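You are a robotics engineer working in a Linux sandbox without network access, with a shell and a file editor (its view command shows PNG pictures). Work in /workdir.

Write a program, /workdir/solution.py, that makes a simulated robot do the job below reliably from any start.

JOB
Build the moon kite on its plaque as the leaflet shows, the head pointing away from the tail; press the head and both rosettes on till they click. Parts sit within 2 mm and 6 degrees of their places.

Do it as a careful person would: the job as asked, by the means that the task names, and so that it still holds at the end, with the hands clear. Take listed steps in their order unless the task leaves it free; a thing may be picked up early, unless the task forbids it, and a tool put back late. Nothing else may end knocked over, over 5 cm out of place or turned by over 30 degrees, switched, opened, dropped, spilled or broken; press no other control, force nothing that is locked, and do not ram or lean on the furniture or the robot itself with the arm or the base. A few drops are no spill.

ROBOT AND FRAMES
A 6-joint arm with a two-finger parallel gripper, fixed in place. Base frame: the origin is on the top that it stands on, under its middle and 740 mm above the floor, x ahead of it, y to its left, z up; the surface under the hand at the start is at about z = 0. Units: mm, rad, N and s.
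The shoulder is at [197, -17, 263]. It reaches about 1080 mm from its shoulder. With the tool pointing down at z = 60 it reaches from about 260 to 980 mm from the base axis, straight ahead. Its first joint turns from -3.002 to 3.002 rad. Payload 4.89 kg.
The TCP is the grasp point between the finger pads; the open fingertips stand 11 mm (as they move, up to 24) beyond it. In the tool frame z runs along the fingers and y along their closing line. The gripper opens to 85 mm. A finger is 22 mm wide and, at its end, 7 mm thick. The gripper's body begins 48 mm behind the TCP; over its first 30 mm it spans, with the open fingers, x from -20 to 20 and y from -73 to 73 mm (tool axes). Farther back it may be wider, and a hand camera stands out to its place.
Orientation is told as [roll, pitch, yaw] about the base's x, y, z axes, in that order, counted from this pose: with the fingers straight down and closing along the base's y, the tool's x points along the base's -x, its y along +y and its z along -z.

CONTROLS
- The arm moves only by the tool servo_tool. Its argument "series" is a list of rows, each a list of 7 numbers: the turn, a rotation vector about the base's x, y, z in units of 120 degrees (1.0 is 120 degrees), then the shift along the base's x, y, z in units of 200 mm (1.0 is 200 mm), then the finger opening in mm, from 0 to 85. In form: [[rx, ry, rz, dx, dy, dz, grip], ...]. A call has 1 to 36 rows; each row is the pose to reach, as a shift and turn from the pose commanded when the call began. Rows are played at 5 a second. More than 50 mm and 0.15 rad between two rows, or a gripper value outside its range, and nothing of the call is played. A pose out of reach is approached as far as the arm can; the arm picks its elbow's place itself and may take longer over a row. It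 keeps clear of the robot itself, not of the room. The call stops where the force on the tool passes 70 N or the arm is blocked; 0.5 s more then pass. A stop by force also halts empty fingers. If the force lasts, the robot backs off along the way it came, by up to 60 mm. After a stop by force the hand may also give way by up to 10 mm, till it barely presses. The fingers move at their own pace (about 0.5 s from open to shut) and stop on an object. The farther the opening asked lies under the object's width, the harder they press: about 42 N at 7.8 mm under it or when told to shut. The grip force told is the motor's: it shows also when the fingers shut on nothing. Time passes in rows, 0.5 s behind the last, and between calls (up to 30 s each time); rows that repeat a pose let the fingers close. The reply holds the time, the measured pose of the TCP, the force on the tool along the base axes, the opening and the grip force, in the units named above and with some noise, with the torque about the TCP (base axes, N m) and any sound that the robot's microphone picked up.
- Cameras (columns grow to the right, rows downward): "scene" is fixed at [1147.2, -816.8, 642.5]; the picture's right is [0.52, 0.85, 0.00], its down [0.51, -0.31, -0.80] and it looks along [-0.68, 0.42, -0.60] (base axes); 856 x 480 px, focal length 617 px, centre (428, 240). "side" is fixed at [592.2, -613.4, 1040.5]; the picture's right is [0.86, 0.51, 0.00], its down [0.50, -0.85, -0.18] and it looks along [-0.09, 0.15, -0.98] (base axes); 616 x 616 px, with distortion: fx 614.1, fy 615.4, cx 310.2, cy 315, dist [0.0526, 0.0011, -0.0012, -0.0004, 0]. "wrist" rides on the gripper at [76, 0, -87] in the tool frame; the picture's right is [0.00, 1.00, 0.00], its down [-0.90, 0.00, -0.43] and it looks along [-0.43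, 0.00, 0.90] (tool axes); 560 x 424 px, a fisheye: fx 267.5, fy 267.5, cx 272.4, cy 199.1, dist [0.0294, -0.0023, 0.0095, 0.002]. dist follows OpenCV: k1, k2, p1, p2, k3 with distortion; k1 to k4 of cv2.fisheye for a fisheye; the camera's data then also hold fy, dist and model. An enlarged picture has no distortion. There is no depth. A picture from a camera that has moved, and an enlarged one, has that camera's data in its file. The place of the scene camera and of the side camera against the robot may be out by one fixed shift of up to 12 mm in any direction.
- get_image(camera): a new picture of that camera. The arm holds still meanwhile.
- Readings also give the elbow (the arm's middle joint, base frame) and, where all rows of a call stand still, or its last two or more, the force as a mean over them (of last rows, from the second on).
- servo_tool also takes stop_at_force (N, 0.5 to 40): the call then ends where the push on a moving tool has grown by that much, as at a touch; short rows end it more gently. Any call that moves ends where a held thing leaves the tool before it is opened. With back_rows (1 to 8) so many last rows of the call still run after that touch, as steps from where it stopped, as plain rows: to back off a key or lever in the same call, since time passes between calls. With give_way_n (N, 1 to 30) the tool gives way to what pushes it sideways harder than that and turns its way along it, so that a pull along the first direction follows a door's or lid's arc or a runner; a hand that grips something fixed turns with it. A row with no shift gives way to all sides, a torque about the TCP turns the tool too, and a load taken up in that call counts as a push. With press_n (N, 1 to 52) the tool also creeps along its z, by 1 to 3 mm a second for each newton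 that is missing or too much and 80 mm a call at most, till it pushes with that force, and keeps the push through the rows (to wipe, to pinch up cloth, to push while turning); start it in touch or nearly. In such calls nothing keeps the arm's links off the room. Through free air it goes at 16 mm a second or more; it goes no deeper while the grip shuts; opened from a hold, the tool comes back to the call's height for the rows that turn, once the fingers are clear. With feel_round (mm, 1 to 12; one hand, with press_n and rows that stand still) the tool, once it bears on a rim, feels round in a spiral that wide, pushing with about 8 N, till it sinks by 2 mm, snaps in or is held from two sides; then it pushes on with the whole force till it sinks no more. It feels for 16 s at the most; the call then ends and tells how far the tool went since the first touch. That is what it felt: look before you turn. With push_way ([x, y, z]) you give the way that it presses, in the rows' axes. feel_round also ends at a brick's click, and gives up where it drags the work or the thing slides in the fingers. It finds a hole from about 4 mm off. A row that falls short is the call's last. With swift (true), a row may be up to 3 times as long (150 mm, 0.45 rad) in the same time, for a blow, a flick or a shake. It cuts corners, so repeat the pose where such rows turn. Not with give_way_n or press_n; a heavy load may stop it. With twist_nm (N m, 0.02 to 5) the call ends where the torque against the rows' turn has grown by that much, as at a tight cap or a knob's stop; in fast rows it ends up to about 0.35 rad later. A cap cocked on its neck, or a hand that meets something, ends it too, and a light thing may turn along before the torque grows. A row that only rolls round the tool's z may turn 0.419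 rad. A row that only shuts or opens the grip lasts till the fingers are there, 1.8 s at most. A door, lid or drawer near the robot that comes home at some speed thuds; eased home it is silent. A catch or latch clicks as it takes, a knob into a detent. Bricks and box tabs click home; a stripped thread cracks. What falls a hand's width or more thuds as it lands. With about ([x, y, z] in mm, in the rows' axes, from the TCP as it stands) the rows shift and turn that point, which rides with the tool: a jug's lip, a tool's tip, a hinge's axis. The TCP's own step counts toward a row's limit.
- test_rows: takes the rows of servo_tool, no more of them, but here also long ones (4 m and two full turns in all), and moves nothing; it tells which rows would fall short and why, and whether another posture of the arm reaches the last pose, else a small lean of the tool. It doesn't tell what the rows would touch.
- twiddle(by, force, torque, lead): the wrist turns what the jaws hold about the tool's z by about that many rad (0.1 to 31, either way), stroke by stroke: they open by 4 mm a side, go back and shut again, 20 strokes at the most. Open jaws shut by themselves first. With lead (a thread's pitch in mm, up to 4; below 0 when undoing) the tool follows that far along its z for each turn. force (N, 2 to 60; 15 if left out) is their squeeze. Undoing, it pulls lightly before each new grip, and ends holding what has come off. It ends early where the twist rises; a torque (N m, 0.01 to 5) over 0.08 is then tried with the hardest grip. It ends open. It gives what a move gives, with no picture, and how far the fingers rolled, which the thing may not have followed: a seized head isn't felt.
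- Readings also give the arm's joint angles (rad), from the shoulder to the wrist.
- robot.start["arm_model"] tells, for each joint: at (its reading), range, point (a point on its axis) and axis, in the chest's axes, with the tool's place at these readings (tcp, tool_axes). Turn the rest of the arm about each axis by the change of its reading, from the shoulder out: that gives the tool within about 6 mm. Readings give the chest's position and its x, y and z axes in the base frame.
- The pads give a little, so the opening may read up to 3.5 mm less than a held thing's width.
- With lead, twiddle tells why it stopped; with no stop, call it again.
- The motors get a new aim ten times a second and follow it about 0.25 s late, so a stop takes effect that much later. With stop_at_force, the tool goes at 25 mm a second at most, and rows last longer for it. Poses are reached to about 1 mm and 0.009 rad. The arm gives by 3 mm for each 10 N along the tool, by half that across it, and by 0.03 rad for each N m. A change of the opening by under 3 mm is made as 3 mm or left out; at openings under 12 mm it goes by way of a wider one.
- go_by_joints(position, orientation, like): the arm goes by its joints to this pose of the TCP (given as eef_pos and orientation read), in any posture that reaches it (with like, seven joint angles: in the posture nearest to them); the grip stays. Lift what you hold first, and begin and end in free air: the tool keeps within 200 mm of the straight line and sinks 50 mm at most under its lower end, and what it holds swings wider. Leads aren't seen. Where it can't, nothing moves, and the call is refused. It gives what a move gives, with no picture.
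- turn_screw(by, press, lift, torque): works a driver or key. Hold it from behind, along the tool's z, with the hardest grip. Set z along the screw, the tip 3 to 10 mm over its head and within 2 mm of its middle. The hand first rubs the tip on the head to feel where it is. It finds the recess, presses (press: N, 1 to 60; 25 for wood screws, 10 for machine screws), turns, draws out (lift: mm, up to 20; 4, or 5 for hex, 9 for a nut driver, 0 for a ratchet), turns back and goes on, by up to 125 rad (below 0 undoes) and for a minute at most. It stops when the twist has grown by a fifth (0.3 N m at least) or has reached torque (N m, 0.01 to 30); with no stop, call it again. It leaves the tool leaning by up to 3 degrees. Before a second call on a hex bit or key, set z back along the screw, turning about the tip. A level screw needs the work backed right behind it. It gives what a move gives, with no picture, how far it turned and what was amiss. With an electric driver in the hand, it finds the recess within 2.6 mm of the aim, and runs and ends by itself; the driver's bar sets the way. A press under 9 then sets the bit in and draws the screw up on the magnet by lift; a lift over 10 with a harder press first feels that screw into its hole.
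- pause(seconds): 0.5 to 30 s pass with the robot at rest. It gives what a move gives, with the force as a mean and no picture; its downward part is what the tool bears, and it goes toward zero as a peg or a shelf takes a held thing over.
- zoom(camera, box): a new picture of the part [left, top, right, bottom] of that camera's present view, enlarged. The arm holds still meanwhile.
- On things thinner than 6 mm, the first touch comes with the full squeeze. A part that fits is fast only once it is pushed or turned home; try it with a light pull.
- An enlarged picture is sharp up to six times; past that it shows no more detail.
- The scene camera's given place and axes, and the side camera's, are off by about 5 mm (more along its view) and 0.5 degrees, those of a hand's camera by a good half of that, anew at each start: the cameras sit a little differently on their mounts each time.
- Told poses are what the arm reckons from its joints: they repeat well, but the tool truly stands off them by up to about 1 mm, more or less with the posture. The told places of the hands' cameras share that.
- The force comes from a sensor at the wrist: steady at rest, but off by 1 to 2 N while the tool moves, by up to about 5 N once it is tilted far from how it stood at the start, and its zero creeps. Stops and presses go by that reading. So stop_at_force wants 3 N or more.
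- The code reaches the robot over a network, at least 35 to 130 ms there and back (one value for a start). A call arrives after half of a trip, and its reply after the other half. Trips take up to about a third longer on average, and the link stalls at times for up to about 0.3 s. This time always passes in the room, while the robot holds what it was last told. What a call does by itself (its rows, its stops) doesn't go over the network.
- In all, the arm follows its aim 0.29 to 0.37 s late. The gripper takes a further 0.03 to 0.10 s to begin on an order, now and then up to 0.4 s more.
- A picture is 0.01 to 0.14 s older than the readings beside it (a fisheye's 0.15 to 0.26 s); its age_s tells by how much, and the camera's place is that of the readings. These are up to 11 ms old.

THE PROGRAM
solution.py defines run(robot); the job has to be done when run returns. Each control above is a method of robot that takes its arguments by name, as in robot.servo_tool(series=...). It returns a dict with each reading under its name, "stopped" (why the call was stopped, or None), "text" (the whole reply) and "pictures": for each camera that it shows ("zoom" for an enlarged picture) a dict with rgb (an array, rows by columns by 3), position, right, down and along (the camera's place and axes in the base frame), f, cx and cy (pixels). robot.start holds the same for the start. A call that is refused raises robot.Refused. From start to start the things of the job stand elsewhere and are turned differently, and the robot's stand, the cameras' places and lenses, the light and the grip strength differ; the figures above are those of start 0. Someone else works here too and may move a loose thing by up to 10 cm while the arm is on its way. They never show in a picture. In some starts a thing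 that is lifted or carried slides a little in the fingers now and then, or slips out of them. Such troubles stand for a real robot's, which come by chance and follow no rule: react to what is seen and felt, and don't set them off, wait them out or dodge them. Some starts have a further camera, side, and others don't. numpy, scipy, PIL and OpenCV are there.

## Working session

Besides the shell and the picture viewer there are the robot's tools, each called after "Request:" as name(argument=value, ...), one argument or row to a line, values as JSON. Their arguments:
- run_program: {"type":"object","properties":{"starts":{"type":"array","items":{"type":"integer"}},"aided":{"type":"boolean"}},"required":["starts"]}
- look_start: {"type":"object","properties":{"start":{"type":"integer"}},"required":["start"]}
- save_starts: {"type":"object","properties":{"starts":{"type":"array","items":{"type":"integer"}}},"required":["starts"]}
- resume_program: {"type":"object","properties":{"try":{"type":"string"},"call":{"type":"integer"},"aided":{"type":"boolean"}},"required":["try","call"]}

Start 0 reads:
time_s: 0.0
eef_pos: [117.4, -628.4, 306.3]
orientation: [0.0, 0.0, 0.0]
ft_force: [0.0, 0.0, 0.0]
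torque: [0.0, 0.0, 0.0]
grip_width: 85.3
grip_force: 0.1
joint angles: [-1.693, 0.34, 0.0, 1.529, 1.871, 1.571, -1.693]
elbow: [50.1, -142.1, 664.1]
chest position: [0.0, 0.0, 262.9]
chest axes: [[1.0, 0.0, 0.0], [0.0, 1.0, 0.0], [0.0, 0.0, 1.0]]
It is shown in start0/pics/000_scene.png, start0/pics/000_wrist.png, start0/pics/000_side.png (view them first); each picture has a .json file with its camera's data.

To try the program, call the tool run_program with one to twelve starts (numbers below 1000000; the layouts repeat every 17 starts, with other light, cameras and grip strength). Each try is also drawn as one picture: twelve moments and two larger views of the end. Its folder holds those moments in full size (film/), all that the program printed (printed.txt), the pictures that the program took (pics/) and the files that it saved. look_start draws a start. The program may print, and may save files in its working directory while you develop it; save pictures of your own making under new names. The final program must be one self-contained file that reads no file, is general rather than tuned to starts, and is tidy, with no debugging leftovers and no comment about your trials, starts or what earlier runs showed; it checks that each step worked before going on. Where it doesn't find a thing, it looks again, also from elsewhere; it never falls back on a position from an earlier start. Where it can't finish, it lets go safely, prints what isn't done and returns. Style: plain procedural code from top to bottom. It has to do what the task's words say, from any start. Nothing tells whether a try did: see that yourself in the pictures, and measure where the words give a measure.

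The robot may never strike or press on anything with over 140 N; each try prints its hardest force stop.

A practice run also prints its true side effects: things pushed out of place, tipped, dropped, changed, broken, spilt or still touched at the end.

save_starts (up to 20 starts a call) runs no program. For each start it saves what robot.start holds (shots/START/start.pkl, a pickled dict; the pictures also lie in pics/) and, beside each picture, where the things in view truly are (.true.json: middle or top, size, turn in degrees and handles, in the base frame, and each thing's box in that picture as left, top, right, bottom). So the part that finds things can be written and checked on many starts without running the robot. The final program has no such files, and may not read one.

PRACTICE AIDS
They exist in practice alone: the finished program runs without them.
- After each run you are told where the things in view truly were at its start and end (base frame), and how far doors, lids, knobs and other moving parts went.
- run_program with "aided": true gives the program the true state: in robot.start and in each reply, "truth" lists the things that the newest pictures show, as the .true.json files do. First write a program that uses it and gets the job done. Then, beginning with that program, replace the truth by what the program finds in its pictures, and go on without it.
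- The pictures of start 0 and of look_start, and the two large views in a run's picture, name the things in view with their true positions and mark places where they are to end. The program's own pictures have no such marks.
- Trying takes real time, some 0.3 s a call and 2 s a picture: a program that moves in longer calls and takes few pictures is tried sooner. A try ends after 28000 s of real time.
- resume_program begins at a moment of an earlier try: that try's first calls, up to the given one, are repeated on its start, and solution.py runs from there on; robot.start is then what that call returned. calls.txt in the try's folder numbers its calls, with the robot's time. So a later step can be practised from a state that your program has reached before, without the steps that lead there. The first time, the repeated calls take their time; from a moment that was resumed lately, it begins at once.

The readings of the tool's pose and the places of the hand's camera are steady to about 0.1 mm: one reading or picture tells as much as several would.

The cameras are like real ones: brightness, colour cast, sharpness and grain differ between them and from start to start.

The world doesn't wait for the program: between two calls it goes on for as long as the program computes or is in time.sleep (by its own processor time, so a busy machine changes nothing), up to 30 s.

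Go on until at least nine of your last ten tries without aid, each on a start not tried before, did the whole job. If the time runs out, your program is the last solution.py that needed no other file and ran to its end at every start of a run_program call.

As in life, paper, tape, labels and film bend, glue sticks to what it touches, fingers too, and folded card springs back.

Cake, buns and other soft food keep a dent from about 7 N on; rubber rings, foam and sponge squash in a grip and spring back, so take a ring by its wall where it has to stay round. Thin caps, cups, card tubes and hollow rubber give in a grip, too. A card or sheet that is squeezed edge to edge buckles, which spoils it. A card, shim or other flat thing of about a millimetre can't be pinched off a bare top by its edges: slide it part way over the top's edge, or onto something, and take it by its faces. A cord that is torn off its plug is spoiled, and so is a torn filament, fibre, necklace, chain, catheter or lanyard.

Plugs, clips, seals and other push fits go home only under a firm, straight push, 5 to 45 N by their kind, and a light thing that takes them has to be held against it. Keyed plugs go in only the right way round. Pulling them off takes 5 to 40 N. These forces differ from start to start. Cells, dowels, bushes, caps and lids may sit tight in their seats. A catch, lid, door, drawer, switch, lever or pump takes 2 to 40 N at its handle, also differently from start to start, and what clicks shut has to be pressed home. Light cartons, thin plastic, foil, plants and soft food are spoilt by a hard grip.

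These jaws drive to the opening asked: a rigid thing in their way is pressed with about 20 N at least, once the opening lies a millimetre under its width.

```bash
cd /workdir && ls -laR . | head -50 && cat start0/pics/*.json && nproc && free -g && python3 -c "import cv2, scipy, numpy; print(cv2.__version__, scipy.__version__, numpy.__version__)"; python3 --version
```

```text
.:
total 16
drwxr-xr-x  4 agent agent 4096 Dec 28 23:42 .
drwxr-xr-x 22 root  root  4096 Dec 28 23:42 ..
drwxr-xr-x  2 agent agent 4096 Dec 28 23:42 pics
drwxr-xr-x  3 agent agent 4096 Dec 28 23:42 start0

./pics:
total 8
drwxr-xr-x 2 agent agent 4096 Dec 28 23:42 .
drwxr-xr-x 4 agent agent 4096 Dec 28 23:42 ..

./start0:
total 12
drwxr-xr-x 3 agent agent 4096 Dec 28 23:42 .
drwxr-xr-x 4 agent agent 4096 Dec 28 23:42 ..
drwxr-xr-x 2 agent agent 4096 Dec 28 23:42 pics

./start0/pics:
total 1512
drwxr-xr-x 2 agent agent   4096 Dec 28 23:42 .
drwxr-xr-x 3 agent agent   4096 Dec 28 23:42 ..
-rw-r--r-- 1 agent agent    196 Jan  1  1970 000_scene.json
-rw-r--r-- 1 agent agent 626851 Jan  1  1970 000_scene.png
-rw-r--r-- 1 agent agent    273 Jan  1  1970 000_side.json
-rw-r--r-- 1 agent agent 573662 Jan  1  1970 000_side.png
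-rw-r--r-- 1 agent agent    266 Jan  1  1970 000_wrist.json
-rw-r--r-- 1 agent agent 316071 Jan  1  1970 000_wrist.png
{"position": [1147.2, -816.8, 642.5], "right": [0.5238, 0.8518, 0.0], "down": [0.5076, -0.3121, -0.8031], "along": [-0.6841, 0.4207, -0.5958], "f": 617.0, "cx": 428.0, "cy": 240.0, "age_s": 0.021}{"position": [592.2, -613.4, 1040.5], "right": [0.8602, 0.5099, 0.0], "down": [0.5019, -0.8467, -0.1766], "along": [-0.09, 0.1519, -0.9843], "f": 614.1, "cx": 310.2, "cy": 315.0, "fy": 615.4, "dist": [0.0526, 0.0011, -0.0012, -0.0004, 0], "model": "radial", "age_s": 0.019}{"position": [41.1, -628.0, 393.4], "right": [0.0001, 1.0, -0.0004], "down": [0.902, 0.0001, 0.4317], "along": [0.4317, -0.0003, -0.902], "f": 267.5, "cx": 272.4, "cy": 199.1, "fy": 267.5, "dist": [0.0294, -0.0023, 0.0095, 0.002], "model": "fisheye", "age_s": 0.232}2
               total        used        free      shared  buff/cache   available
Mem:               3           0           3           0           0           3
Swap:              0           0           0
4.12.0 1.16.1 2.3.5
Python 3.13.15
```

View /workdir/start0/pics/000_scene.png

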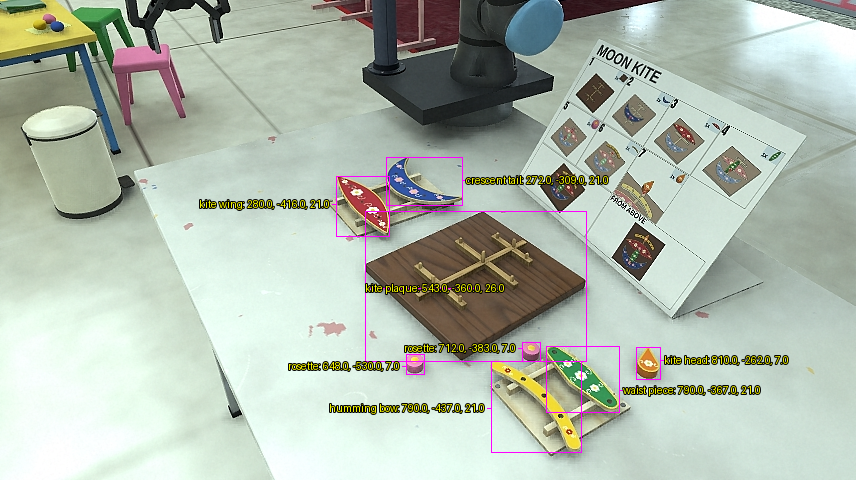

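View /workdir/start0/pics/000_wrist.png

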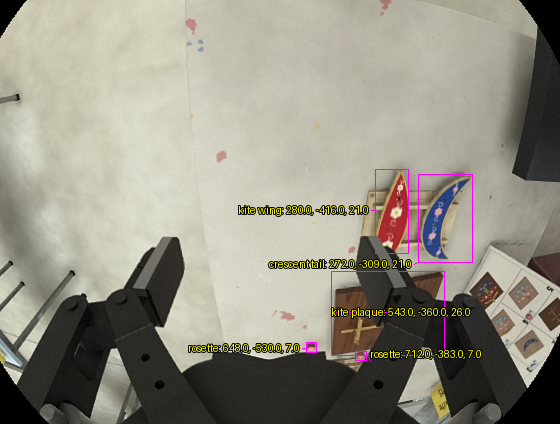

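View /workdir/start0/pics/000_side.png

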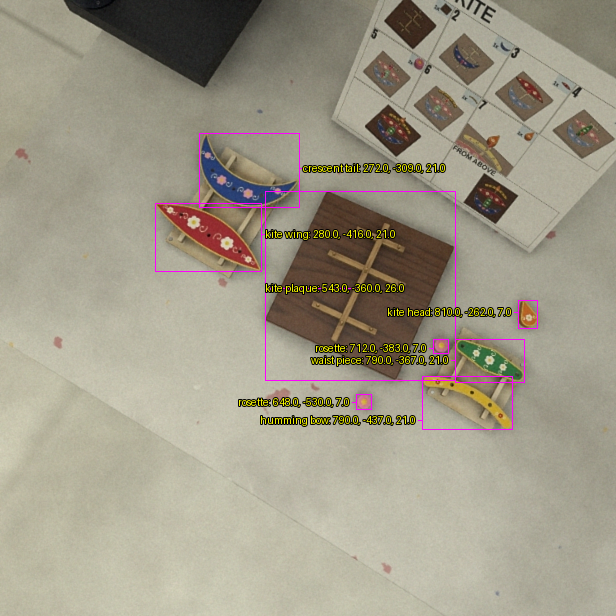

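Request:
save_starts(
  starts=[0,1,2,3,4,5,6,7,8,9,10,11,12,13,14,15,16],
)

```text
shots/0: start.pkl, pics/000_scene.true.json, pics/000_wrist.true.json, pics/000_side.true.json
shots/1: start.pkl, pics/000_scene.true.json, pics/000_wrist.true.json, pics/000_side.true.json
shots/2: start.pkl, pics/000_scene.true.json, pics/000_wrist.true.json, pics/000_side.true.json
shots/3: start.pkl, pics/000_scene.true.json, pics/000_wrist.true.json, pics/000_side.true.json
shots/4: start.pkl, pics/000_scene.true.json, pics/000_wrist.true.json, pics/000_side.true.json
shots/5: start.pkl, pics/000_scene.true.json, pics/000_wrist.true.json, pics/000_side.true.json
shots/6: start.pkl, pics/000_scene.true.json, pics/000_wrist.true.json, pics/000_side.true.json
shots/7: start.pkl, pics/000_scene.true.json, pics/000_wrist.true.json, pics/000_side.true.json
shots/8: start.pkl, pics/000_scene.true.json, pics/000_wrist.true.json, pics/000_side.true.json
shots/9: start.pkl, pics/000_scene.true.json, pics/000_wrist.true.json, pics/000_side.true.json
shots/10: start.pkl, pics/000_scene.true.json, pics/000_wrist.true.json, pics/000_side.true.json
shots/11: start.pkl, pics/000_scene.true.json, pics/000_wrist.true.json, pics/000_side.true.json
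shots/12: start.pkl, pics/000_scene.true.json, pics/000_wrist.true.json, pics/000_side.true.json
shots/13: start.pkl, pics/000_scene.true.json, pics/000_wrist.true.json, pics/000_side.true.json
shots/14: start.pkl, pics/000_scene.true.json, pics/000_wrist.true.json, pics/000_side.true.json
shots/15: start.pkl, pics/000_scene.true.json, pics/000_wrist.true.json, pics/000_side.true.json
shots/16: start.pkl, pics/000_scene.true.json, pics/000_wrist.true.json, pics/000_side.true.json
```

Request:
look_start(
  start=1,
)

```text
time_s: 0.0
eef_pos: [236.7, -363.7, 311.2]
orientation: [0.0, 0.0, 0.0]
ft_force: [0.0, 0.0, 0.0]
torque: [0.0, 0.0, 0.0]
grip_width: 85.1
grip_force: 0.0
joint angles: [-1.456, -0.215, 0.0, 2.108, 1.895, 1.571, -1.457]
elbow: [56.9, 90.0, 678.0]
chest position: [-0.1, 0.0, 263.0]
chest axes: [[1.0, 0.0, 0.0], [0.0, 1.0, 0.0], [0.0, 0.0, 1.0]]
pictures: runs/002_start1/pics/000_scene.png, runs/002_start1/pics/000_wrist.png, runs/002_start1/pics/000_side.png
```

```bash
cd /workdir && ls shots/0 shots/0/pics && cat shots/0/pics/000_scene.true.json && python3 -c "
import pickle
d=pickle.load(open('shots/0/start.pkl','rb'))
for k,v in d.items():
    if k!='pictures': print(k,v)
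for k,v in d['pictures'].items(): print(k,{a:(b if a!='rgb' else b.shape) for a,b in v.items()})
"
```

```text
shots/0:
pics
start.pkl

shots/0/pics:
000_scene.json
000_scene.png
000_scene.true.json
000_side.json
000_side.png
000_side.true.json
000_wrist.json
000_wrist.png
000_wrist.true.json
{"time_s": 0.0, "things": [{"name": "kite plaque", "centre": [543.0, -360.0, 26.0], "size": [240.0, 250.0, 51.0], "yaw": 6.0, "tilt": 0, "foot_top_z": [0.0, 51.0], "box": [365, 211, 586, 361]}, {"name": "crescent tail", "centre": [272.0, -309.0, 21.0], "size": [184.0, 91.0, 6.0], "yaw": 3.0, "tilt": 0, "foot_top_z": [18.0, 24.0], "box": [386, 157, 462, 205]}, {"name": "kite wing", "centre": [280.0, -416.0, 21.0], "size": [215.0, 56.0, 6.0], "yaw": -2.0, "tilt": 0, "foot_top_z": [18.0, 24.0], "box": [336, 176, 389, 236]}, {"name": "humming bow", "centre": [790.0, -437.0, 21.0], "size": [156.0, 34.0, 6.0], "yaw": 2.0, "tilt": 0, "foot_top_z": [18.0, 24.0], "box": [491, 361, 581, 452]}, {"name": "waist piece", "centre": [790.0, -367.0, 21.0], "size": [40.0, 120.0, 6.0], "yaw": 92.0, "tilt": 0, "foot_top_z": [18.0, 24.0], "box": [546, 346, 619, 412]}, {"name": "rosette", "centre": [712.0, -383.0, 7.0], "size": [24.0, 24.0, 14.0], "yaw": 16.0, "tilt": 0, "foot_top_z": [0.0, 14.0], "box": [522, 342, 540, 361]}, {"name": "rosette", "centre": [648.0, -530.0, 7.0], "size": [24.0, 24.0, 14.0], "yaw": 32.0, "tilt": 0, "foot_top_z": [0.0, 14.0], "box": [406, 354, 424, 374]}, {"name": "kite head", "centre": [810.0, -262.0, 7.0], "size": [28.0, 45.0, 14.0], "yaw": 44.0, "tilt": 0, "foot_top_z": [0.0, 14.0], "box": [636, 347, 660, 379]}]}stopped None
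text time_s: 0.0
eef_pos: [117.4, -628.4, 306.3]
orientation: [0.0, 0.0, 0.0]
ft_force: [0.0, 0.0, 0.0]
torque: [0.0, 0.0, 0.0]
grip_width: 85.3
grip_force: 0.1
joint angles: [-1.693, 0.34, 0.0, 1.529, 1.871, 1.571, -1.693]
elbow: [50.1, -142.1, 664.1]
chest position: [0.0, 0.0, 262.9]
chest axes: [[1.0, 0.0, 0.0], [0.0, 1.0, 0.0], [0.0, 0.0, 1.0]]
time_s 0.0
eef_pos [117.4, -628.4, 306.3]
orientation [0.0, 0.0, 0.0]
ft_force [0.0, 0.0, 0.0]
torque [0.0, 0.0, 0.0]
grip_width 85.3
grip_force 0.1
joint angles [-1.693, 0.34, 0.0, 1.529, 1.871, 1.571, -1.693]
elbow [50.1, -142.1, 664.1]
chest position [0.0, 0.0, 262.9]
chest axes [[1.0, 0.0, 0.0], [0.0, 1.0, 0.0], [0.0, 0.0, 1.0]]
arm_model {'at': [-1.69367, 0.34051, 0.0, 1.52908, 1.87029, 1.57062, -1.69332], 'range': [[-2.96706, 2.96706], [-1.65806, 1.95477], [0.0, 0.0], [0.03491, 2.86234], [-1.15192, 4.76475], [-2.96706, 2.96706], [-3.05433, 3.05433]], 'point': [[60.0, 0.0, 0.0], [197.0, -16.9, 0.0], [197.0, -16.9, 0.0], [49.6, -141.8, 400.6], [3.7, -513.5, 285.2], [129.7, -529.1, 285.2], [117.5, -628.4, 185.2]], 'axis': [[0.0, 0.0, 1.0], [0.9925, -0.1225, 0.0], [0.0, 0.0, 0.0], [0.9925, -0.1225, 0.0], [-0.9925, 0.1225, 0.0], [0.1225, 0.9925, -0.0006], [0.0002, -0.0006, -1.0]], 'slides': [False, False, False, False, False, False, False], 'tcp': [117.5, -628.5, 43.2], 'tool_axes': [[-1.0, 0.0002, -0.0002], [0.0002, 1.0, -0.0006], [0.0002, -0.0006, -1.0]]}
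scene {'position': array([1147.2, -816.8,  642.5]), 'right': array([0.5238, 0.8518, 0.    ]), 'down': array([ 0.5076, -0.3121, -0.8031]), 'along': array([-0.6841,  0.4207, -0.5958]), 'f': 617.0, 'cx': 428.0, 'cy': 240.0, 'age_s': 0.021, 'rgb': (480, 856, 3)}
wrist {'position': array([  41.1, -628. ,  393.4]), 'right': array([ 1.e-04,  1.e+00, -4.e-04]), 'down': array([9.020e-01, 1.000e-04, 4.317e-01]), 'along': array([ 4.317e-01, -3.000e-04, -9.020e-01]), 'f': 267.5, 'cx': 272.4, 'cy': 199.1, 'fy': 267.5, 'dist': array([ 0.0294, -0.0023,  0.0095,  0.002 ]), 'model': 'fisheye', 'age_s': 0.232, 'rgb': (424, 560, 3)}
side {'position': array([ 592.2, -613.4, 1040.5]), 'right': array([0.8602, 0.5099, 0.    ]), 'down': array([ 0.5019, -0.8467, -0.1766]), 'along': array([-0.09  ,  0.1519, -0.9843]), 'f': 614.1, 'cx': 310.2, 'cy': 315.0, 'fy': 615.4, 'dist': array([ 0.0526,  0.0011, -0.0012, -0.0004,  0.    ]), 'model': 'radial', 'age_s': 0.019, 'rgb': (616, 616, 3)}
```

```bash
cd /workdir && python3 -c "
import pickle, json
for s in range(17):
    d=pickle.load(open(f'shots/{s}/start.pkl','rb'))
    print(s,d['eef_pos'],d['orientation'],[(k,v['position'],v['rgb'].shape,v['f']) for k,v in d['pictures'].items()])
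"
```

```text
0 [117.4, -628.4, 306.3] [0.0, 0.0, 0.0] [('scene', array([1147.2, -816.8,  642.5]), (480, 856, 3), 617.0), ('wrist', array([  41.1, -628. ,  393.4]), (424, 560, 3), 267.5), ('side', array([ 592.2, -613.4, 1040.5]), (616, 616, 3), 614.1)]
1 [236.7, -363.7, 311.2] [0.0, 0.0, 0.0] [('scene', array([1044.3, -725.5,  768.4]), (480, 856, 3), 568.4), ('wrist', array([ 160. , -363. ,  398.6]), (424, 560, 3), 267.5), ('side', array([ 784.2, -646. , 1329.2]), (616, 616, 3), 719.1)]
2 [161.6, -404.1, 345.5] [0.0, 0.0, 0.0] [('scene', array([  71.1, -609.2,  887.3]), (480, 856, 3), 497.0), ('wrist', array([  85.1, -403.4,  432.8]), (424, 560, 3), 267.5), ('side', array([ 459. , -717.6, 1354.2]), (616, 616, 3), 823.1)]
3 [606.2, 118.7, 335.3] [0.0, 0.002, -0.002] [('scene', array([1347. , -964. ,  848.1]), (480, 856, 3), 659.4), ('wrist', array([529.5, 119.2, 422.6]), (424, 560, 3), 267.5), ('side', array([ 469.2, -134.3, 1073.9]), (616, 616, 3), 677.6)]
4 [412.0, -353.0, 310.8] [0.0, 0.0, 0.002] [('scene', array([ 878.9, -977.6,  678.8]), (480, 856, 3), 659.4), ('wrist', array([ 335.9, -352.4,  397.8]), (424, 560, 3), 267.5), ('side', array([ 495.4, -550. , 1004.3]), (616, 616, 3), 548.6)]
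5 [504.6, -383.7, 297.5] [0.0, 0.0, 0.0] [('scene', array([1281.5, -764.8, 1043.3]), (480, 856, 3), 659.4), ('wrist', array([ 428.1, -382.6,  385.1]), (424, 560, 3), 267.5), ('side', array([ 470.9, -199.7, 1074.6]), (616, 616, 3), 690.5)]
6 [150.6, -437.5, 252.8] [0.0, 0.0, -0.002] [('scene', array([ 1337.1, -1056.2,   921.4]), (480, 856, 3), 659.4), ('wrist', array([  74.6, -436.8,  340.5]), (424, 560, 3), 267.5), ('side', array([ 617. , -582.1, 1081.7]), (616, 616, 3), 540.3)]
7 [232.8, -370.9, 334.2] [0.002, 0.002, 0.0] [('scene', array([1062.4, -535. ,  857.5]), (480, 856, 3), 469.8), ('wrist', array([ 157. , -370.3,  421.5]), (424, 560, 3), 267.5), ('side', array([ 476.6, -542.8, 1019.5]), (616, 616, 3), 548.1)]
8 [597.6, -30.6, 287.4] [0.0, 0.0, 0.0] [('scene', array([  50.6, -587.4,  839.6]), (480, 856, 3), 502.8), ('wrist', array([522. , -31. , 374.8]), (424, 560, 3), 267.5), ('side', array([ 812.3, -710.5, 1281.2]), (616, 616, 3), 823.1)]
9 [521.9, 21.7, 317.4] [0.0, 0.0, 0.0] [('scene', array([  39.4, -809.8,  677. ]), (480, 856, 3), 580.6), ('wrist', array([445.4,  22.2, 404.8]), (424, 560, 3), 267.5), ('side', array([ 456.7, -478.4, 1003.2]), (616, 616, 3), 584.8)]
10 [488.2, -254.0, 276.2] [0.001, 0.002, -0.002] [('scene', array([  -8.1, -837.1,  729. ]), (480, 856, 3), 561.8), ('wrist', array([ 412.5, -253.9,  363.5]), (424, 560, 3), 267.5), ('side', array([ 492.7, -596.9, 1017.9]), (616, 616, 3), 608.4)]
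11 [758.0, 59.4, 155.8] [0.0, -0.002, 0.0] [('scene', array([1262.9, -523.6,  710.9]), (480, 856, 3), 511.3), ('wrist', array([682.1,  59.6, 242.7]), (424, 560, 3), 267.5), ('side', array([ 639.6, -348.1, 1080.3]), (616, 616, 3), 593.0)]
12 [363.3, -240.0, 315.2] [0.0, 0.0, 0.0] [('scene', array([1180.4, -614. ,  765.4]), (480, 856, 3), 555.4), ('wrist', array([ 287.7, -240. ,  402.6]), (424, 560, 3), 267.5), ('side', array([ 618.4, -779.3, 1015.7]), (616, 616, 3), 575.3)]
13 [508.4, -171.9, 268.9] [0.002, 0.0, 0.002] [('scene', array([-436.2, -746.2,  791.4]), (480, 856, 3), 659.4), ('wrist', array([ 432.5, -172.5,  356.4]), (424, 560, 3), 267.5), ('side', array([ 720.9, -601.5,  972.7]), (616, 616, 3), 526.6)]
14 [599.0, -152.5, 340.3] [-0.002, -0.002, 0.0] [('scene', array([ 997.4, -638.6,  809.7]), (480, 856, 3), 523.5), ('wrist', array([ 523.3, -152.4,  427.5]), (424, 560, 3), 267.5), ('side', array([ 621.2, -770.3, 1291.7]), (616, 616, 3), 823.1)]
15 [207.4, -515.2, 280.0] [0.0, 0.0, 0.0] [('scene', array([1353.7, -895.3,  898.2]), (480, 856, 3), 659.4), ('wrist', array([ 130.9, -514.7,  367.2]), (424, 560, 3), 267.5), ('side', array([ 579.9, -517.8, 1024.8]), (616, 616, 3), 585.6)]
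16 [387.0, 27.4, 261.4] [0.0, 0.0, 0.0] [('scene', array([-196. , -626.8, 1104.6]), (480, 856, 3), 659.4), ('wrist', array([311.3,  26.7, 349.1]), (424, 560, 3), 267.5), ('side', array([ 424.7, -595.9,  991. ]), (616, 616, 3), 616.8)]
```

```bash
cd /workdir && mkdir -p dev v && python3 -c "
import pickle, json, cv2, numpy as np
ims=[];sides=[]
for s in range(17):
    d=pickle.load(open(f'shots/{s}/start.pkl','rb'))
    im=d['pictures']['scene']['rgb'][...,::-1].copy()
    cv2.putText(im,str(s),(10,40),0,1.2,(0,0,255),2)
    ims.append(im)
    im=d['pictures']['side']['rgb'][...,::-1].copy()
    cv2.putText(im,str(s),(10,40),0,1.2,(0,0,255),2)
    sides.append(im)
    T={}
    for c in ('scene','side','wrist'):
        for i,t in enumerate(json.load(open(f'shots/{s}/pics/000_{c}.true.json'))['things']):
            T[(t['name'],tuple(t['centre']))]=t
    print('--',s)
    for t in T.values(): print('  ',t['name'],t['centre'],t['size'],t['yaw'],t['foot_top_z'])
ims.append(ims[0]*0);sides.append(sides[0]*0)
for k in range(3):
    cv2.imwrite(f'v/scenes{k}.png',np.vstack([np.hstack(ims[k*6+2*r:k*6+2*r+2]) for r in range(3)]))
    cv2.imwrite(f'v/sides{k}.png',np.vstack([np.hstack(sides[k*6+3*r:k*6+3*r+3]) for r in range(2)]))
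"
```

```text
-- 0
   kite plaque [543.0, -360.0, 26.0] [240.0, 250.0, 51.0] 6.0 [0.0, 51.0]
   crescent tail [272.0, -309.0, 21.0] [184.0, 91.0, 6.0] 3.0 [18.0, 24.0]
   kite wing [280.0, -416.0, 21.0] [215.0, 56.0, 6.0] -2.0 [18.0, 24.0]
   humming bow [790.0, -437.0, 21.0] [156.0, 34.0, 6.0] 2.0 [18.0, 24.0]
   waist piece [790.0, -367.0, 21.0] [40.0, 120.0, 6.0] 92.0 [18.0, 24.0]
   rosette [712.0, -383.0, 7.0] [24.0, 24.0, 14.0] 16.0 [0.0, 14.0]
   rosette [648.0, -530.0, 7.0] [24.0, 24.0, 14.0] 32.0 [0.0, 14.0]
   kite head [810.0, -262.0, 7.0] [28.0, 45.0, 14.0] 44.0 [0.0, 14.0]
-- 1
   kite plaque [559.0, -214.0, 26.0] [240.0, 250.0, 51.0] -3.0 [0.0, 51.0]
   crescent tail [279.0, -205.0, 21.0] [184.0, 91.0, 6.0] 0.0 [18.0, 24.0]
   kite wing [303.0, -312.0, 21.0] [215.0, 56.0, 6.0] 3.0 [18.0, 24.0]
   humming bow [790.0, -337.0, 21.0] [156.0, 34.0, 6.0] 2.0 [18.0, 24.0]
   waist piece [790.0, -267.0, 21.0] [40.0, 120.0, 6.0] 92.0 [18.0, 24.0]
   rosette [807.0, -475.0, 7.0] [24.0, 24.0, 14.0] 143.0 [0.0, 14.0]
   rosette [937.0, -208.0, 7.0] [24.0, 24.0, 14.0] -126.0 [0.0, 14.0]
   kite head [692.0, -405.0, 7.0] [28.0, 45.0, 14.0] -76.0 [0.0, 14.0]
-- 2
   kite plaque [530.0, -364.0, 26.0] [240.0, 250.0, 51.0] -2.0 [0.0, 51.0]
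   crescent tail [278.0, -314.0, 21.0] [184.0, 91.0, 6.0] -2.0 [18.0, 24.0]
   kite wing [280.0, -416.0, 21.0] [215.0, 56.0, 6.0] -2.0 [18.0, 24.0]
   humming bow [790.0, -437.0, 21.0] [156.0, 34.0, 6.0] 2.0 [18.0, 24.0]
   waist piece [790.0, -367.0, 21.0] [40.0, 120.0, 6.0] 92.0 [18.0, 24.0]
   rosette [877.0, -287.0, 7.0] [24.0, 24.0, 14.0] -134.0 [0.0, 14.0]
   rosette [772.0, -286.0, 7.0] [24.0, 24.0, 14.0] 78.0 [0.0, 14.0]
   kite head [788.0, -496.0, 7.0] [28.0, 45.0, 14.0] -125.0 [0.0, 14.0]
-- 3
   kite plaque [560.0, -323.0, 26.0] [240.0, 250.0, 51.0] -179.0 [0.0, 51.0]
   crescent tail [280.0, -258.0, 21.0] [184.0, 91.0, 6.0] 8.0 [18.0, 24.0]
   kite wing [280.0, -366.0, 21.0] [215.0, 56.0, 6.0] -2.0 [18.0, 24.0]
   humming bow [790.0, -387.0, 21.0] [156.0, 34.0, 6.0] 2.0 [18.0, 24.0]
   waist piece [790.0, -305.0, 21.0] [40.0, 120.0, 6.0] 92.0 [18.0, 24.0]
   rosette [776.0, -493.0, 7.0] [24.0, 24.0, 14.0] -88.0 [0.0, 14.0]
   rosette [748.0, -118.0, 7.0] [24.0, 24.0, 14.0] -67.0 [0.0, 14.0]
   kite head [927.0, -371.0, 7.0] [28.0, 45.0, 14.0] 131.0 [0.0, 14.0]
   leaflet [463.0, -73.0, 133.0] [420.0, 193.0, 265.0] 1.0 [0.0, 265.0]
-- 4
   kite plaque [483.0, -335.0, 26.0] [240.0, 250.0, 51.0] -1.0 [0.0, 51.0]
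   crescent tail [228.0, -288.0, 21.0] [184.0, 91.0, 6.0] 2.0 [18.0, 24.0]
   kite wing [230.0, -416.0, 21.0] [215.0, 56.0, 6.0] -2.0 [18.0, 24.0]
   humming bow [740.0, -437.0, 21.0] [156.0, 34.0, 6.0] 2.0 [18.0, 24.0]
   waist piece [740.0, -367.0, 21.0] [40.0, 120.0, 6.0] 92.0 [18.0, 24.0]
   rosette [650.0, -366.0, 7.0] [24.0, 24.0, 14.0] 7.0 [0.0, 14.0]
   rosette [700.0, -521.0, 7.0] [24.0, 24.0, 14.0] 9.0 [0.0, 14.0]
   kite head [587.0, -530.0, 7.0] [28.0, 45.0, 14.0] 11.0 [0.0, 14.0]
   leaflet [564.0, -64.0, 133.0] [420.0, 193.0, 265.0] -6.0 [0.0, 265.0]
-- 5
   kite plaque [501.0, -319.0, 26.0] [240.0, 250.0, 51.0] -175.0 [0.0, 51.0]
   crescent tail [224.0, -238.0, 21.0] [184.0, 91.0, 6.0] 6.0 [18.0, 24.0]
   kite wing [230.0, -366.0, 21.0] [215.0, 56.0, 6.0] -2.0 [18.0, 24.0]
   humming bow [740.0, -387.0, 21.0] [156.0, 34.0, 6.0] 2.0 [18.0, 24.0]
   waist piece [740.0, -317.0, 21.0] [40.0, 120.0, 6.0] 92.0 [18.0, 24.0]
   rosette [664.0, -230.0, 7.0] [24.0, 24.0, 14.0] 44.0 [0.0, 14.0]
   rosette [668.0, -315.0, 7.0] [24.0, 24.0, 14.0] 157.0 [0.0, 14.0]
   kite head [808.0, -112.0, 7.0] [28.0, 45.0, 14.0] 4.0 [0.0, 14.0]
   leaflet [514.0, 18.0, 133.0] [420.0, 193.0, 265.0] -3.0 [0.0, 265.0]
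-- 6
   kite plaque [549.0, -370.0, 26.0] [240.0, 250.0, 51.0] -7.0 [0.0, 51.0]
   crescent tail [286.0, -291.0, 21.0] [184.0, 91.0, 6.0] -5.0 [18.0, 24.0]
   kite wing [280.0, -416.0, 21.0] [215.0, 56.0, 6.0] -2.0 [18.0, 24.0]
   humming bow [790.0, -437.0, 21.0] [156.0, 34.0, 6.0] 2.0 [18.0, 24.0]
   waist piece [790.0, -367.0, 21.0] [40.0, 120.0, 6.0] 92.0 [18.0, 24.0]
   rosette [860.0, -289.0, 7.0] [24.0, 24.0, 14.0] 127.0 [0.0, 14.0]
   rosette [902.0, -184.0, 7.0] [24.0, 24.0, 14.0] -21.0 [0.0, 14.0]
   kite head [784.0, -211.0, 7.0] [28.0, 45.0, 14.0] -126.0 [0.0, 14.0]
-- 7
   kite plaque [545.0, -276.0, 26.0] [240.0, 250.0, 51.0] 10.0 [0.0, 51.0]
   crescent tail [275.0, -250.0, 21.0] [184.0, 91.0, 6.0] 7.0 [18.0, 24.0]
   kite wing [280.0, -366.0, 21.0] [215.0, 56.0, 6.0] -2.0 [18.0, 24.0]
   humming bow [790.0, -387.0, 21.0] [156.0, 34.0, 6.0] 2.0 [18.0, 24.0]
   waist piece [790.0, -317.0, 21.0] [40.0, 120.0, 6.0] 92.0 [18.0, 24.0]
   rosette [492.0, -498.0, 7.0] [24.0, 24.0, 14.0] 96.0 [0.0, 14.0]
   rosette [929.0, -315.0, 7.0] [24.0, 24.0, 14.0] 157.0 [0.0, 14.0]
   kite head [789.0, -442.0, 7.0] [28.0, 45.0, 14.0] 163.0 [0.0, 14.0]
-- 8
   kite plaque [548.0, -279.0, 26.0] [240.0, 250.0, 51.0] 3.0 [0.0, 51.0]
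   crescent tail [281.0, -237.0, 21.0] [184.0, 91.0, 6.0] 8.0 [18.0, 24.0]
   kite wing [280.0, -366.0, 21.0] [215.0, 56.0, 6.0] -2.0 [18.0, 24.0]
   humming bow [790.0, -387.0, 21.0] [156.0, 34.0, 6.0] 2.0 [18.0, 24.0]
   waist piece [790.0, -317.0, 21.0] [40.0, 120.0, 6.0] 92.0 [18.0, 24.0]
   rosette [762.0, -483.0, 7.0] [24.0, 24.0, 14.0] 98.0 [0.0, 14.0]
   rosette [431.0, -457.0, 7.0] [24.0, 24.0, 14.0] 92.0 [0.0, 14.0]
   kite head [791.0, -178.0, 7.0] [28.0, 45.0, 14.0] 76.0 [0.0, 14.0]
   leaflet [482.0, 4.0, 133.0] [420.0, 193.0, 265.0] -2.0 [0.0, 265.0]
-- 9
   kite plaque [530.0, -249.0, 26.0] [240.0, 250.0, 51.0] -3.0 [0.0, 51.0]
   crescent tail [279.0, -211.0, 21.0] [184.0, 91.0, 6.0] 3.0 [18.0, 24.0]
   kite wing [280.0, -316.0, 21.0] [215.0, 56.0, 6.0] -2.0 [18.0, 24.0]
   humming bow [790.0, -337.0, 21.0] [156.0, 34.0, 6.0] 2.0 [18.0, 24.0]
   waist piece [790.0, -267.0, 21.0] [40.0, 120.0, 6.0] 92.0 [18.0, 24.0]
   rosette [773.0, -169.0, 7.0] [24.0, 24.0, 14.0] -134.0 [0.0, 14.0]
   rosette [673.0, -455.0, 7.0] [24.0, 24.0, 14.0] 117.0 [0.0, 14.0]
   kite head [701.0, -148.0, 7.0] [28.0, 45.0, 14.0] -2.0 [0.0, 14.0]
   leaflet [530.0, 51.0, 133.0] [420.0, 193.0, 265.0] -2.0 [0.0, 265.0]
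-- 10
   kite plaque [562.0, -309.0, 26.0] [240.0, 250.0, 51.0] -1.0 [0.0, 51.0]
   crescent tail [283.0, -312.0, 21.0] [184.0, 91.0, 6.0] 5.0 [18.0, 24.0]
   kite wing [280.0, -416.0, 21.0] [215.0, 56.0, 6.0] -2.0 [18.0, 24.0]
   humming bow [790.0, -437.0, 21.0] [156.0, 34.0, 6.0] 2.0 [18.0, 24.0]
   waist piece [790.0, -367.0, 21.0] [40.0, 120.0, 6.0] 92.0 [18.0, 24.0]
   rosette [540.0, -479.0, 7.0] [24.0, 24.0, 14.0] 59.0 [0.0, 14.0]
   rosette [679.0, -569.0, 7.0] [24.0, 24.0, 14.0] -1.0 [0.0, 14.0]
   kite head [740.0, -298.0, 7.0] [28.0, 45.0, 14.0] 155.0 [0.0, 14.0]
   leaflet [518.0, -23.0, 133.0] [420.0, 193.0, 265.0] -3.0 [0.0, 265.0]
-- 11
   kite plaque [549.0, -331.0, 26.0] [240.0, 250.0, 51.0] -2.0 [0.0, 51.0]
   crescent tail [277.0, -302.0, 21.0] [184.0, 91.0, 6.0] 2.0 [18.0, 24.0]
   kite wing [267.0, -407.0, 21.0] [215.0, 56.0, 6.0] 1.0 [18.0, 24.0]
   humming bow [790.0, -437.0, 21.0] [156.0, 34.0, 6.0] 2.0 [18.0, 24.0]
   waist piece [790.0, -367.0, 21.0] [40.0, 120.0, 6.0] 92.0 [18.0, 24.0]
   rosette [751.0, -297.0, 7.0] [24.0, 24.0, 14.0] -8.0 [0.0, 14.0]
   rosette [702.0, -526.0, 7.0] [24.0, 24.0, 14.0] -176.0 [0.0, 14.0]
   kite head [919.0, -400.0, 7.0] [28.0, 45.0, 14.0] 110.0 [0.0, 14.0]
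   leaflet [476.0, -42.0, 133.0] [420.0, 193.0, 265.0] 7.0 [0.0, 265.0]
-- 12
   kite plaque [496.0, -322.0, 26.0] [240.0, 250.0, 51.0] -84.0 [0.0, 51.0]
   crescent tail [236.0, -288.0, 21.0] [184.0, 91.0, 6.0] -3.0 [18.0, 24.0]
   kite wing [230.0, -416.0, 21.0] [215.0, 56.0, 6.0] -2.0 [18.0, 24.0]
   humming bow [740.0, -437.0, 21.0] [156.0, 34.0, 6.0] 2.0 [18.0, 24.0]
   waist piece [740.0, -367.0, 21.0] [40.0, 120.0, 6.0] 92.0 [18.0, 24.0]
   rosette [885.0, -251.0, 7.0] [24.0, 24.0, 14.0] 178.0 [0.0, 14.0]
   rosette [803.0, -512.0, 7.0] [24.0, 24.0, 14.0] 160.0 [0.0, 14.0]
   kite head [743.0, -499.0, 7.0] [28.0, 45.0, 14.0] -95.0 [0.0, 14.0]
   leaflet [502.0, -32.0, 133.0] [420.0, 193.0, 265.0] -4.0 [0.0, 265.0]
-- 13
   kite plaque [526.0, -325.0, 26.0] [240.0, 250.0, 51.0] 0.0 [0.0, 51.0]
   crescent tail [280.0, -299.0, 21.0] [184.0, 91.0, 6.0] 4.0 [18.0, 24.0]
   kite wing [280.0, -416.0, 21.0] [215.0, 56.0, 6.0] -2.0 [18.0, 24.0]
   humming bow [790.0, -437.0, 21.0] [156.0, 34.0, 6.0] 2.0 [18.0, 24.0]
   waist piece [790.0, -367.0, 21.0] [40.0, 120.0, 6.0] 92.0 [18.0, 24.0]
   rosette [500.0, -535.0, 7.0] [24.0, 24.0, 14.0] 109.0 [0.0, 14.0]
   rosette [859.0, -310.0, 7.0] [24.0, 24.0, 14.0] -32.0 [0.0, 14.0]
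   kite head [716.0, -527.0, 7.0] [28.0, 45.0, 14.0] 166.0 [0.0, 14.0]
   leaflet [500.0, -24.0, 133.0] [420.0, 193.0, 265.0] 0.0 [0.0, 265.0]
-- 14
   kite plaque [539.0, -337.0, 26.0] [240.0, 250.0, 51.0] -2.0 [0.0, 51.0]
   crescent tail [281.0, -312.0, 21.0] [184.0, 91.0, 6.0] 7.0 [18.0, 24.0]
   kite wing [280.0, -416.0, 21.0] [215.0, 56.0, 6.0] -2.0 [18.0, 24.0]
   humming bow [790.0, -437.0, 21.0] [156.0, 34.0, 6.0] 2.0 [18.0, 24.0]
   waist piece [791.0, -360.0, 21.0] [40.0, 120.0, 6.0] 92.0 [18.0, 24.0]
   rosette [736.0, -308.0, 7.0] [24.0, 24.0, 14.0] 87.0 [0.0, 14.0]
   rosette [727.0, -225.0, 7.0] [24.0, 24.0, 14.0] -167.0 [0.0, 14.0]
   kite head [777.0, -235.0, 7.0] [28.0, 45.0, 14.0] -10.0 [0.0, 14.0]
   leaflet [494.0, -62.0, 133.0] [420.0, 193.0, 265.0] -7.0 [0.0, 265.0]
-- 15
   kite plaque [543.0, -308.0, 26.0] [240.0, 250.0, 51.0] 4.0 [0.0, 51.0]
   crescent tail [287.0, -296.0, 21.0] [184.0, 91.0, 6.0] 1.0 [18.0, 24.0]
   kite wing [280.0, -416.0, 21.0] [215.0, 56.0, 6.0] -2.0 [18.0, 24.0]
   humming bow [790.0, -437.0, 21.0] [156.0, 34.0, 6.0] 2.0 [18.0, 24.0]
   waist piece [790.0, -367.0, 21.0] [40.0, 120.0, 6.0] 92.0 [18.0, 24.0]
   rosette [870.0, -275.0, 7.0] [24.0, 24.0, 14.0] -14.0 [0.0, 14.0]
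   rosette [752.0, -275.0, 7.0] [24.0, 24.0, 14.0] -144.0 [0.0, 14.0]
   kite head [655.0, -539.0, 7.0] [28.0, 45.0, 14.0] 112.0 [0.0, 14.0]
-- 16
   kite plaque [546.0, -218.0, 26.0] [240.0, 250.0, 51.0] 7.0 [0.0, 51.0]
   crescent tail [279.0, -211.0, 21.0] [184.0, 91.0, 6.0] 3.0 [18.0, 24.0]
   kite wing [280.0, -316.0, 21.0] [215.0, 56.0, 6.0] -2.0 [18.0, 24.0]
   humming bow [790.0, -337.0, 21.0] [156.0, 34.0, 6.0] 2.0 [18.0, 24.0]
   waist piece [790.0, -267.0, 21.0] [40.0, 120.0, 6.0] 92.0 [18.0, 24.0]
   rosette [735.0, -207.0, 7.0] [24.0, 24.0, 14.0] -88.0 [0.0, 14.0]
   rosette [676.0, -481.0, 7.0] [24.0, 24.0, 14.0] 9.0 [0.0, 14.0]
   kite head [672.0, -414.0, 7.0] [28.0, 45.0, 14.0] 67.0 [0.0, 14.0]
   leaflet [556.0, 37.0, 133.0] [420.0, 193.0, 265.0] -2.0 [0.0, 265.0]
```

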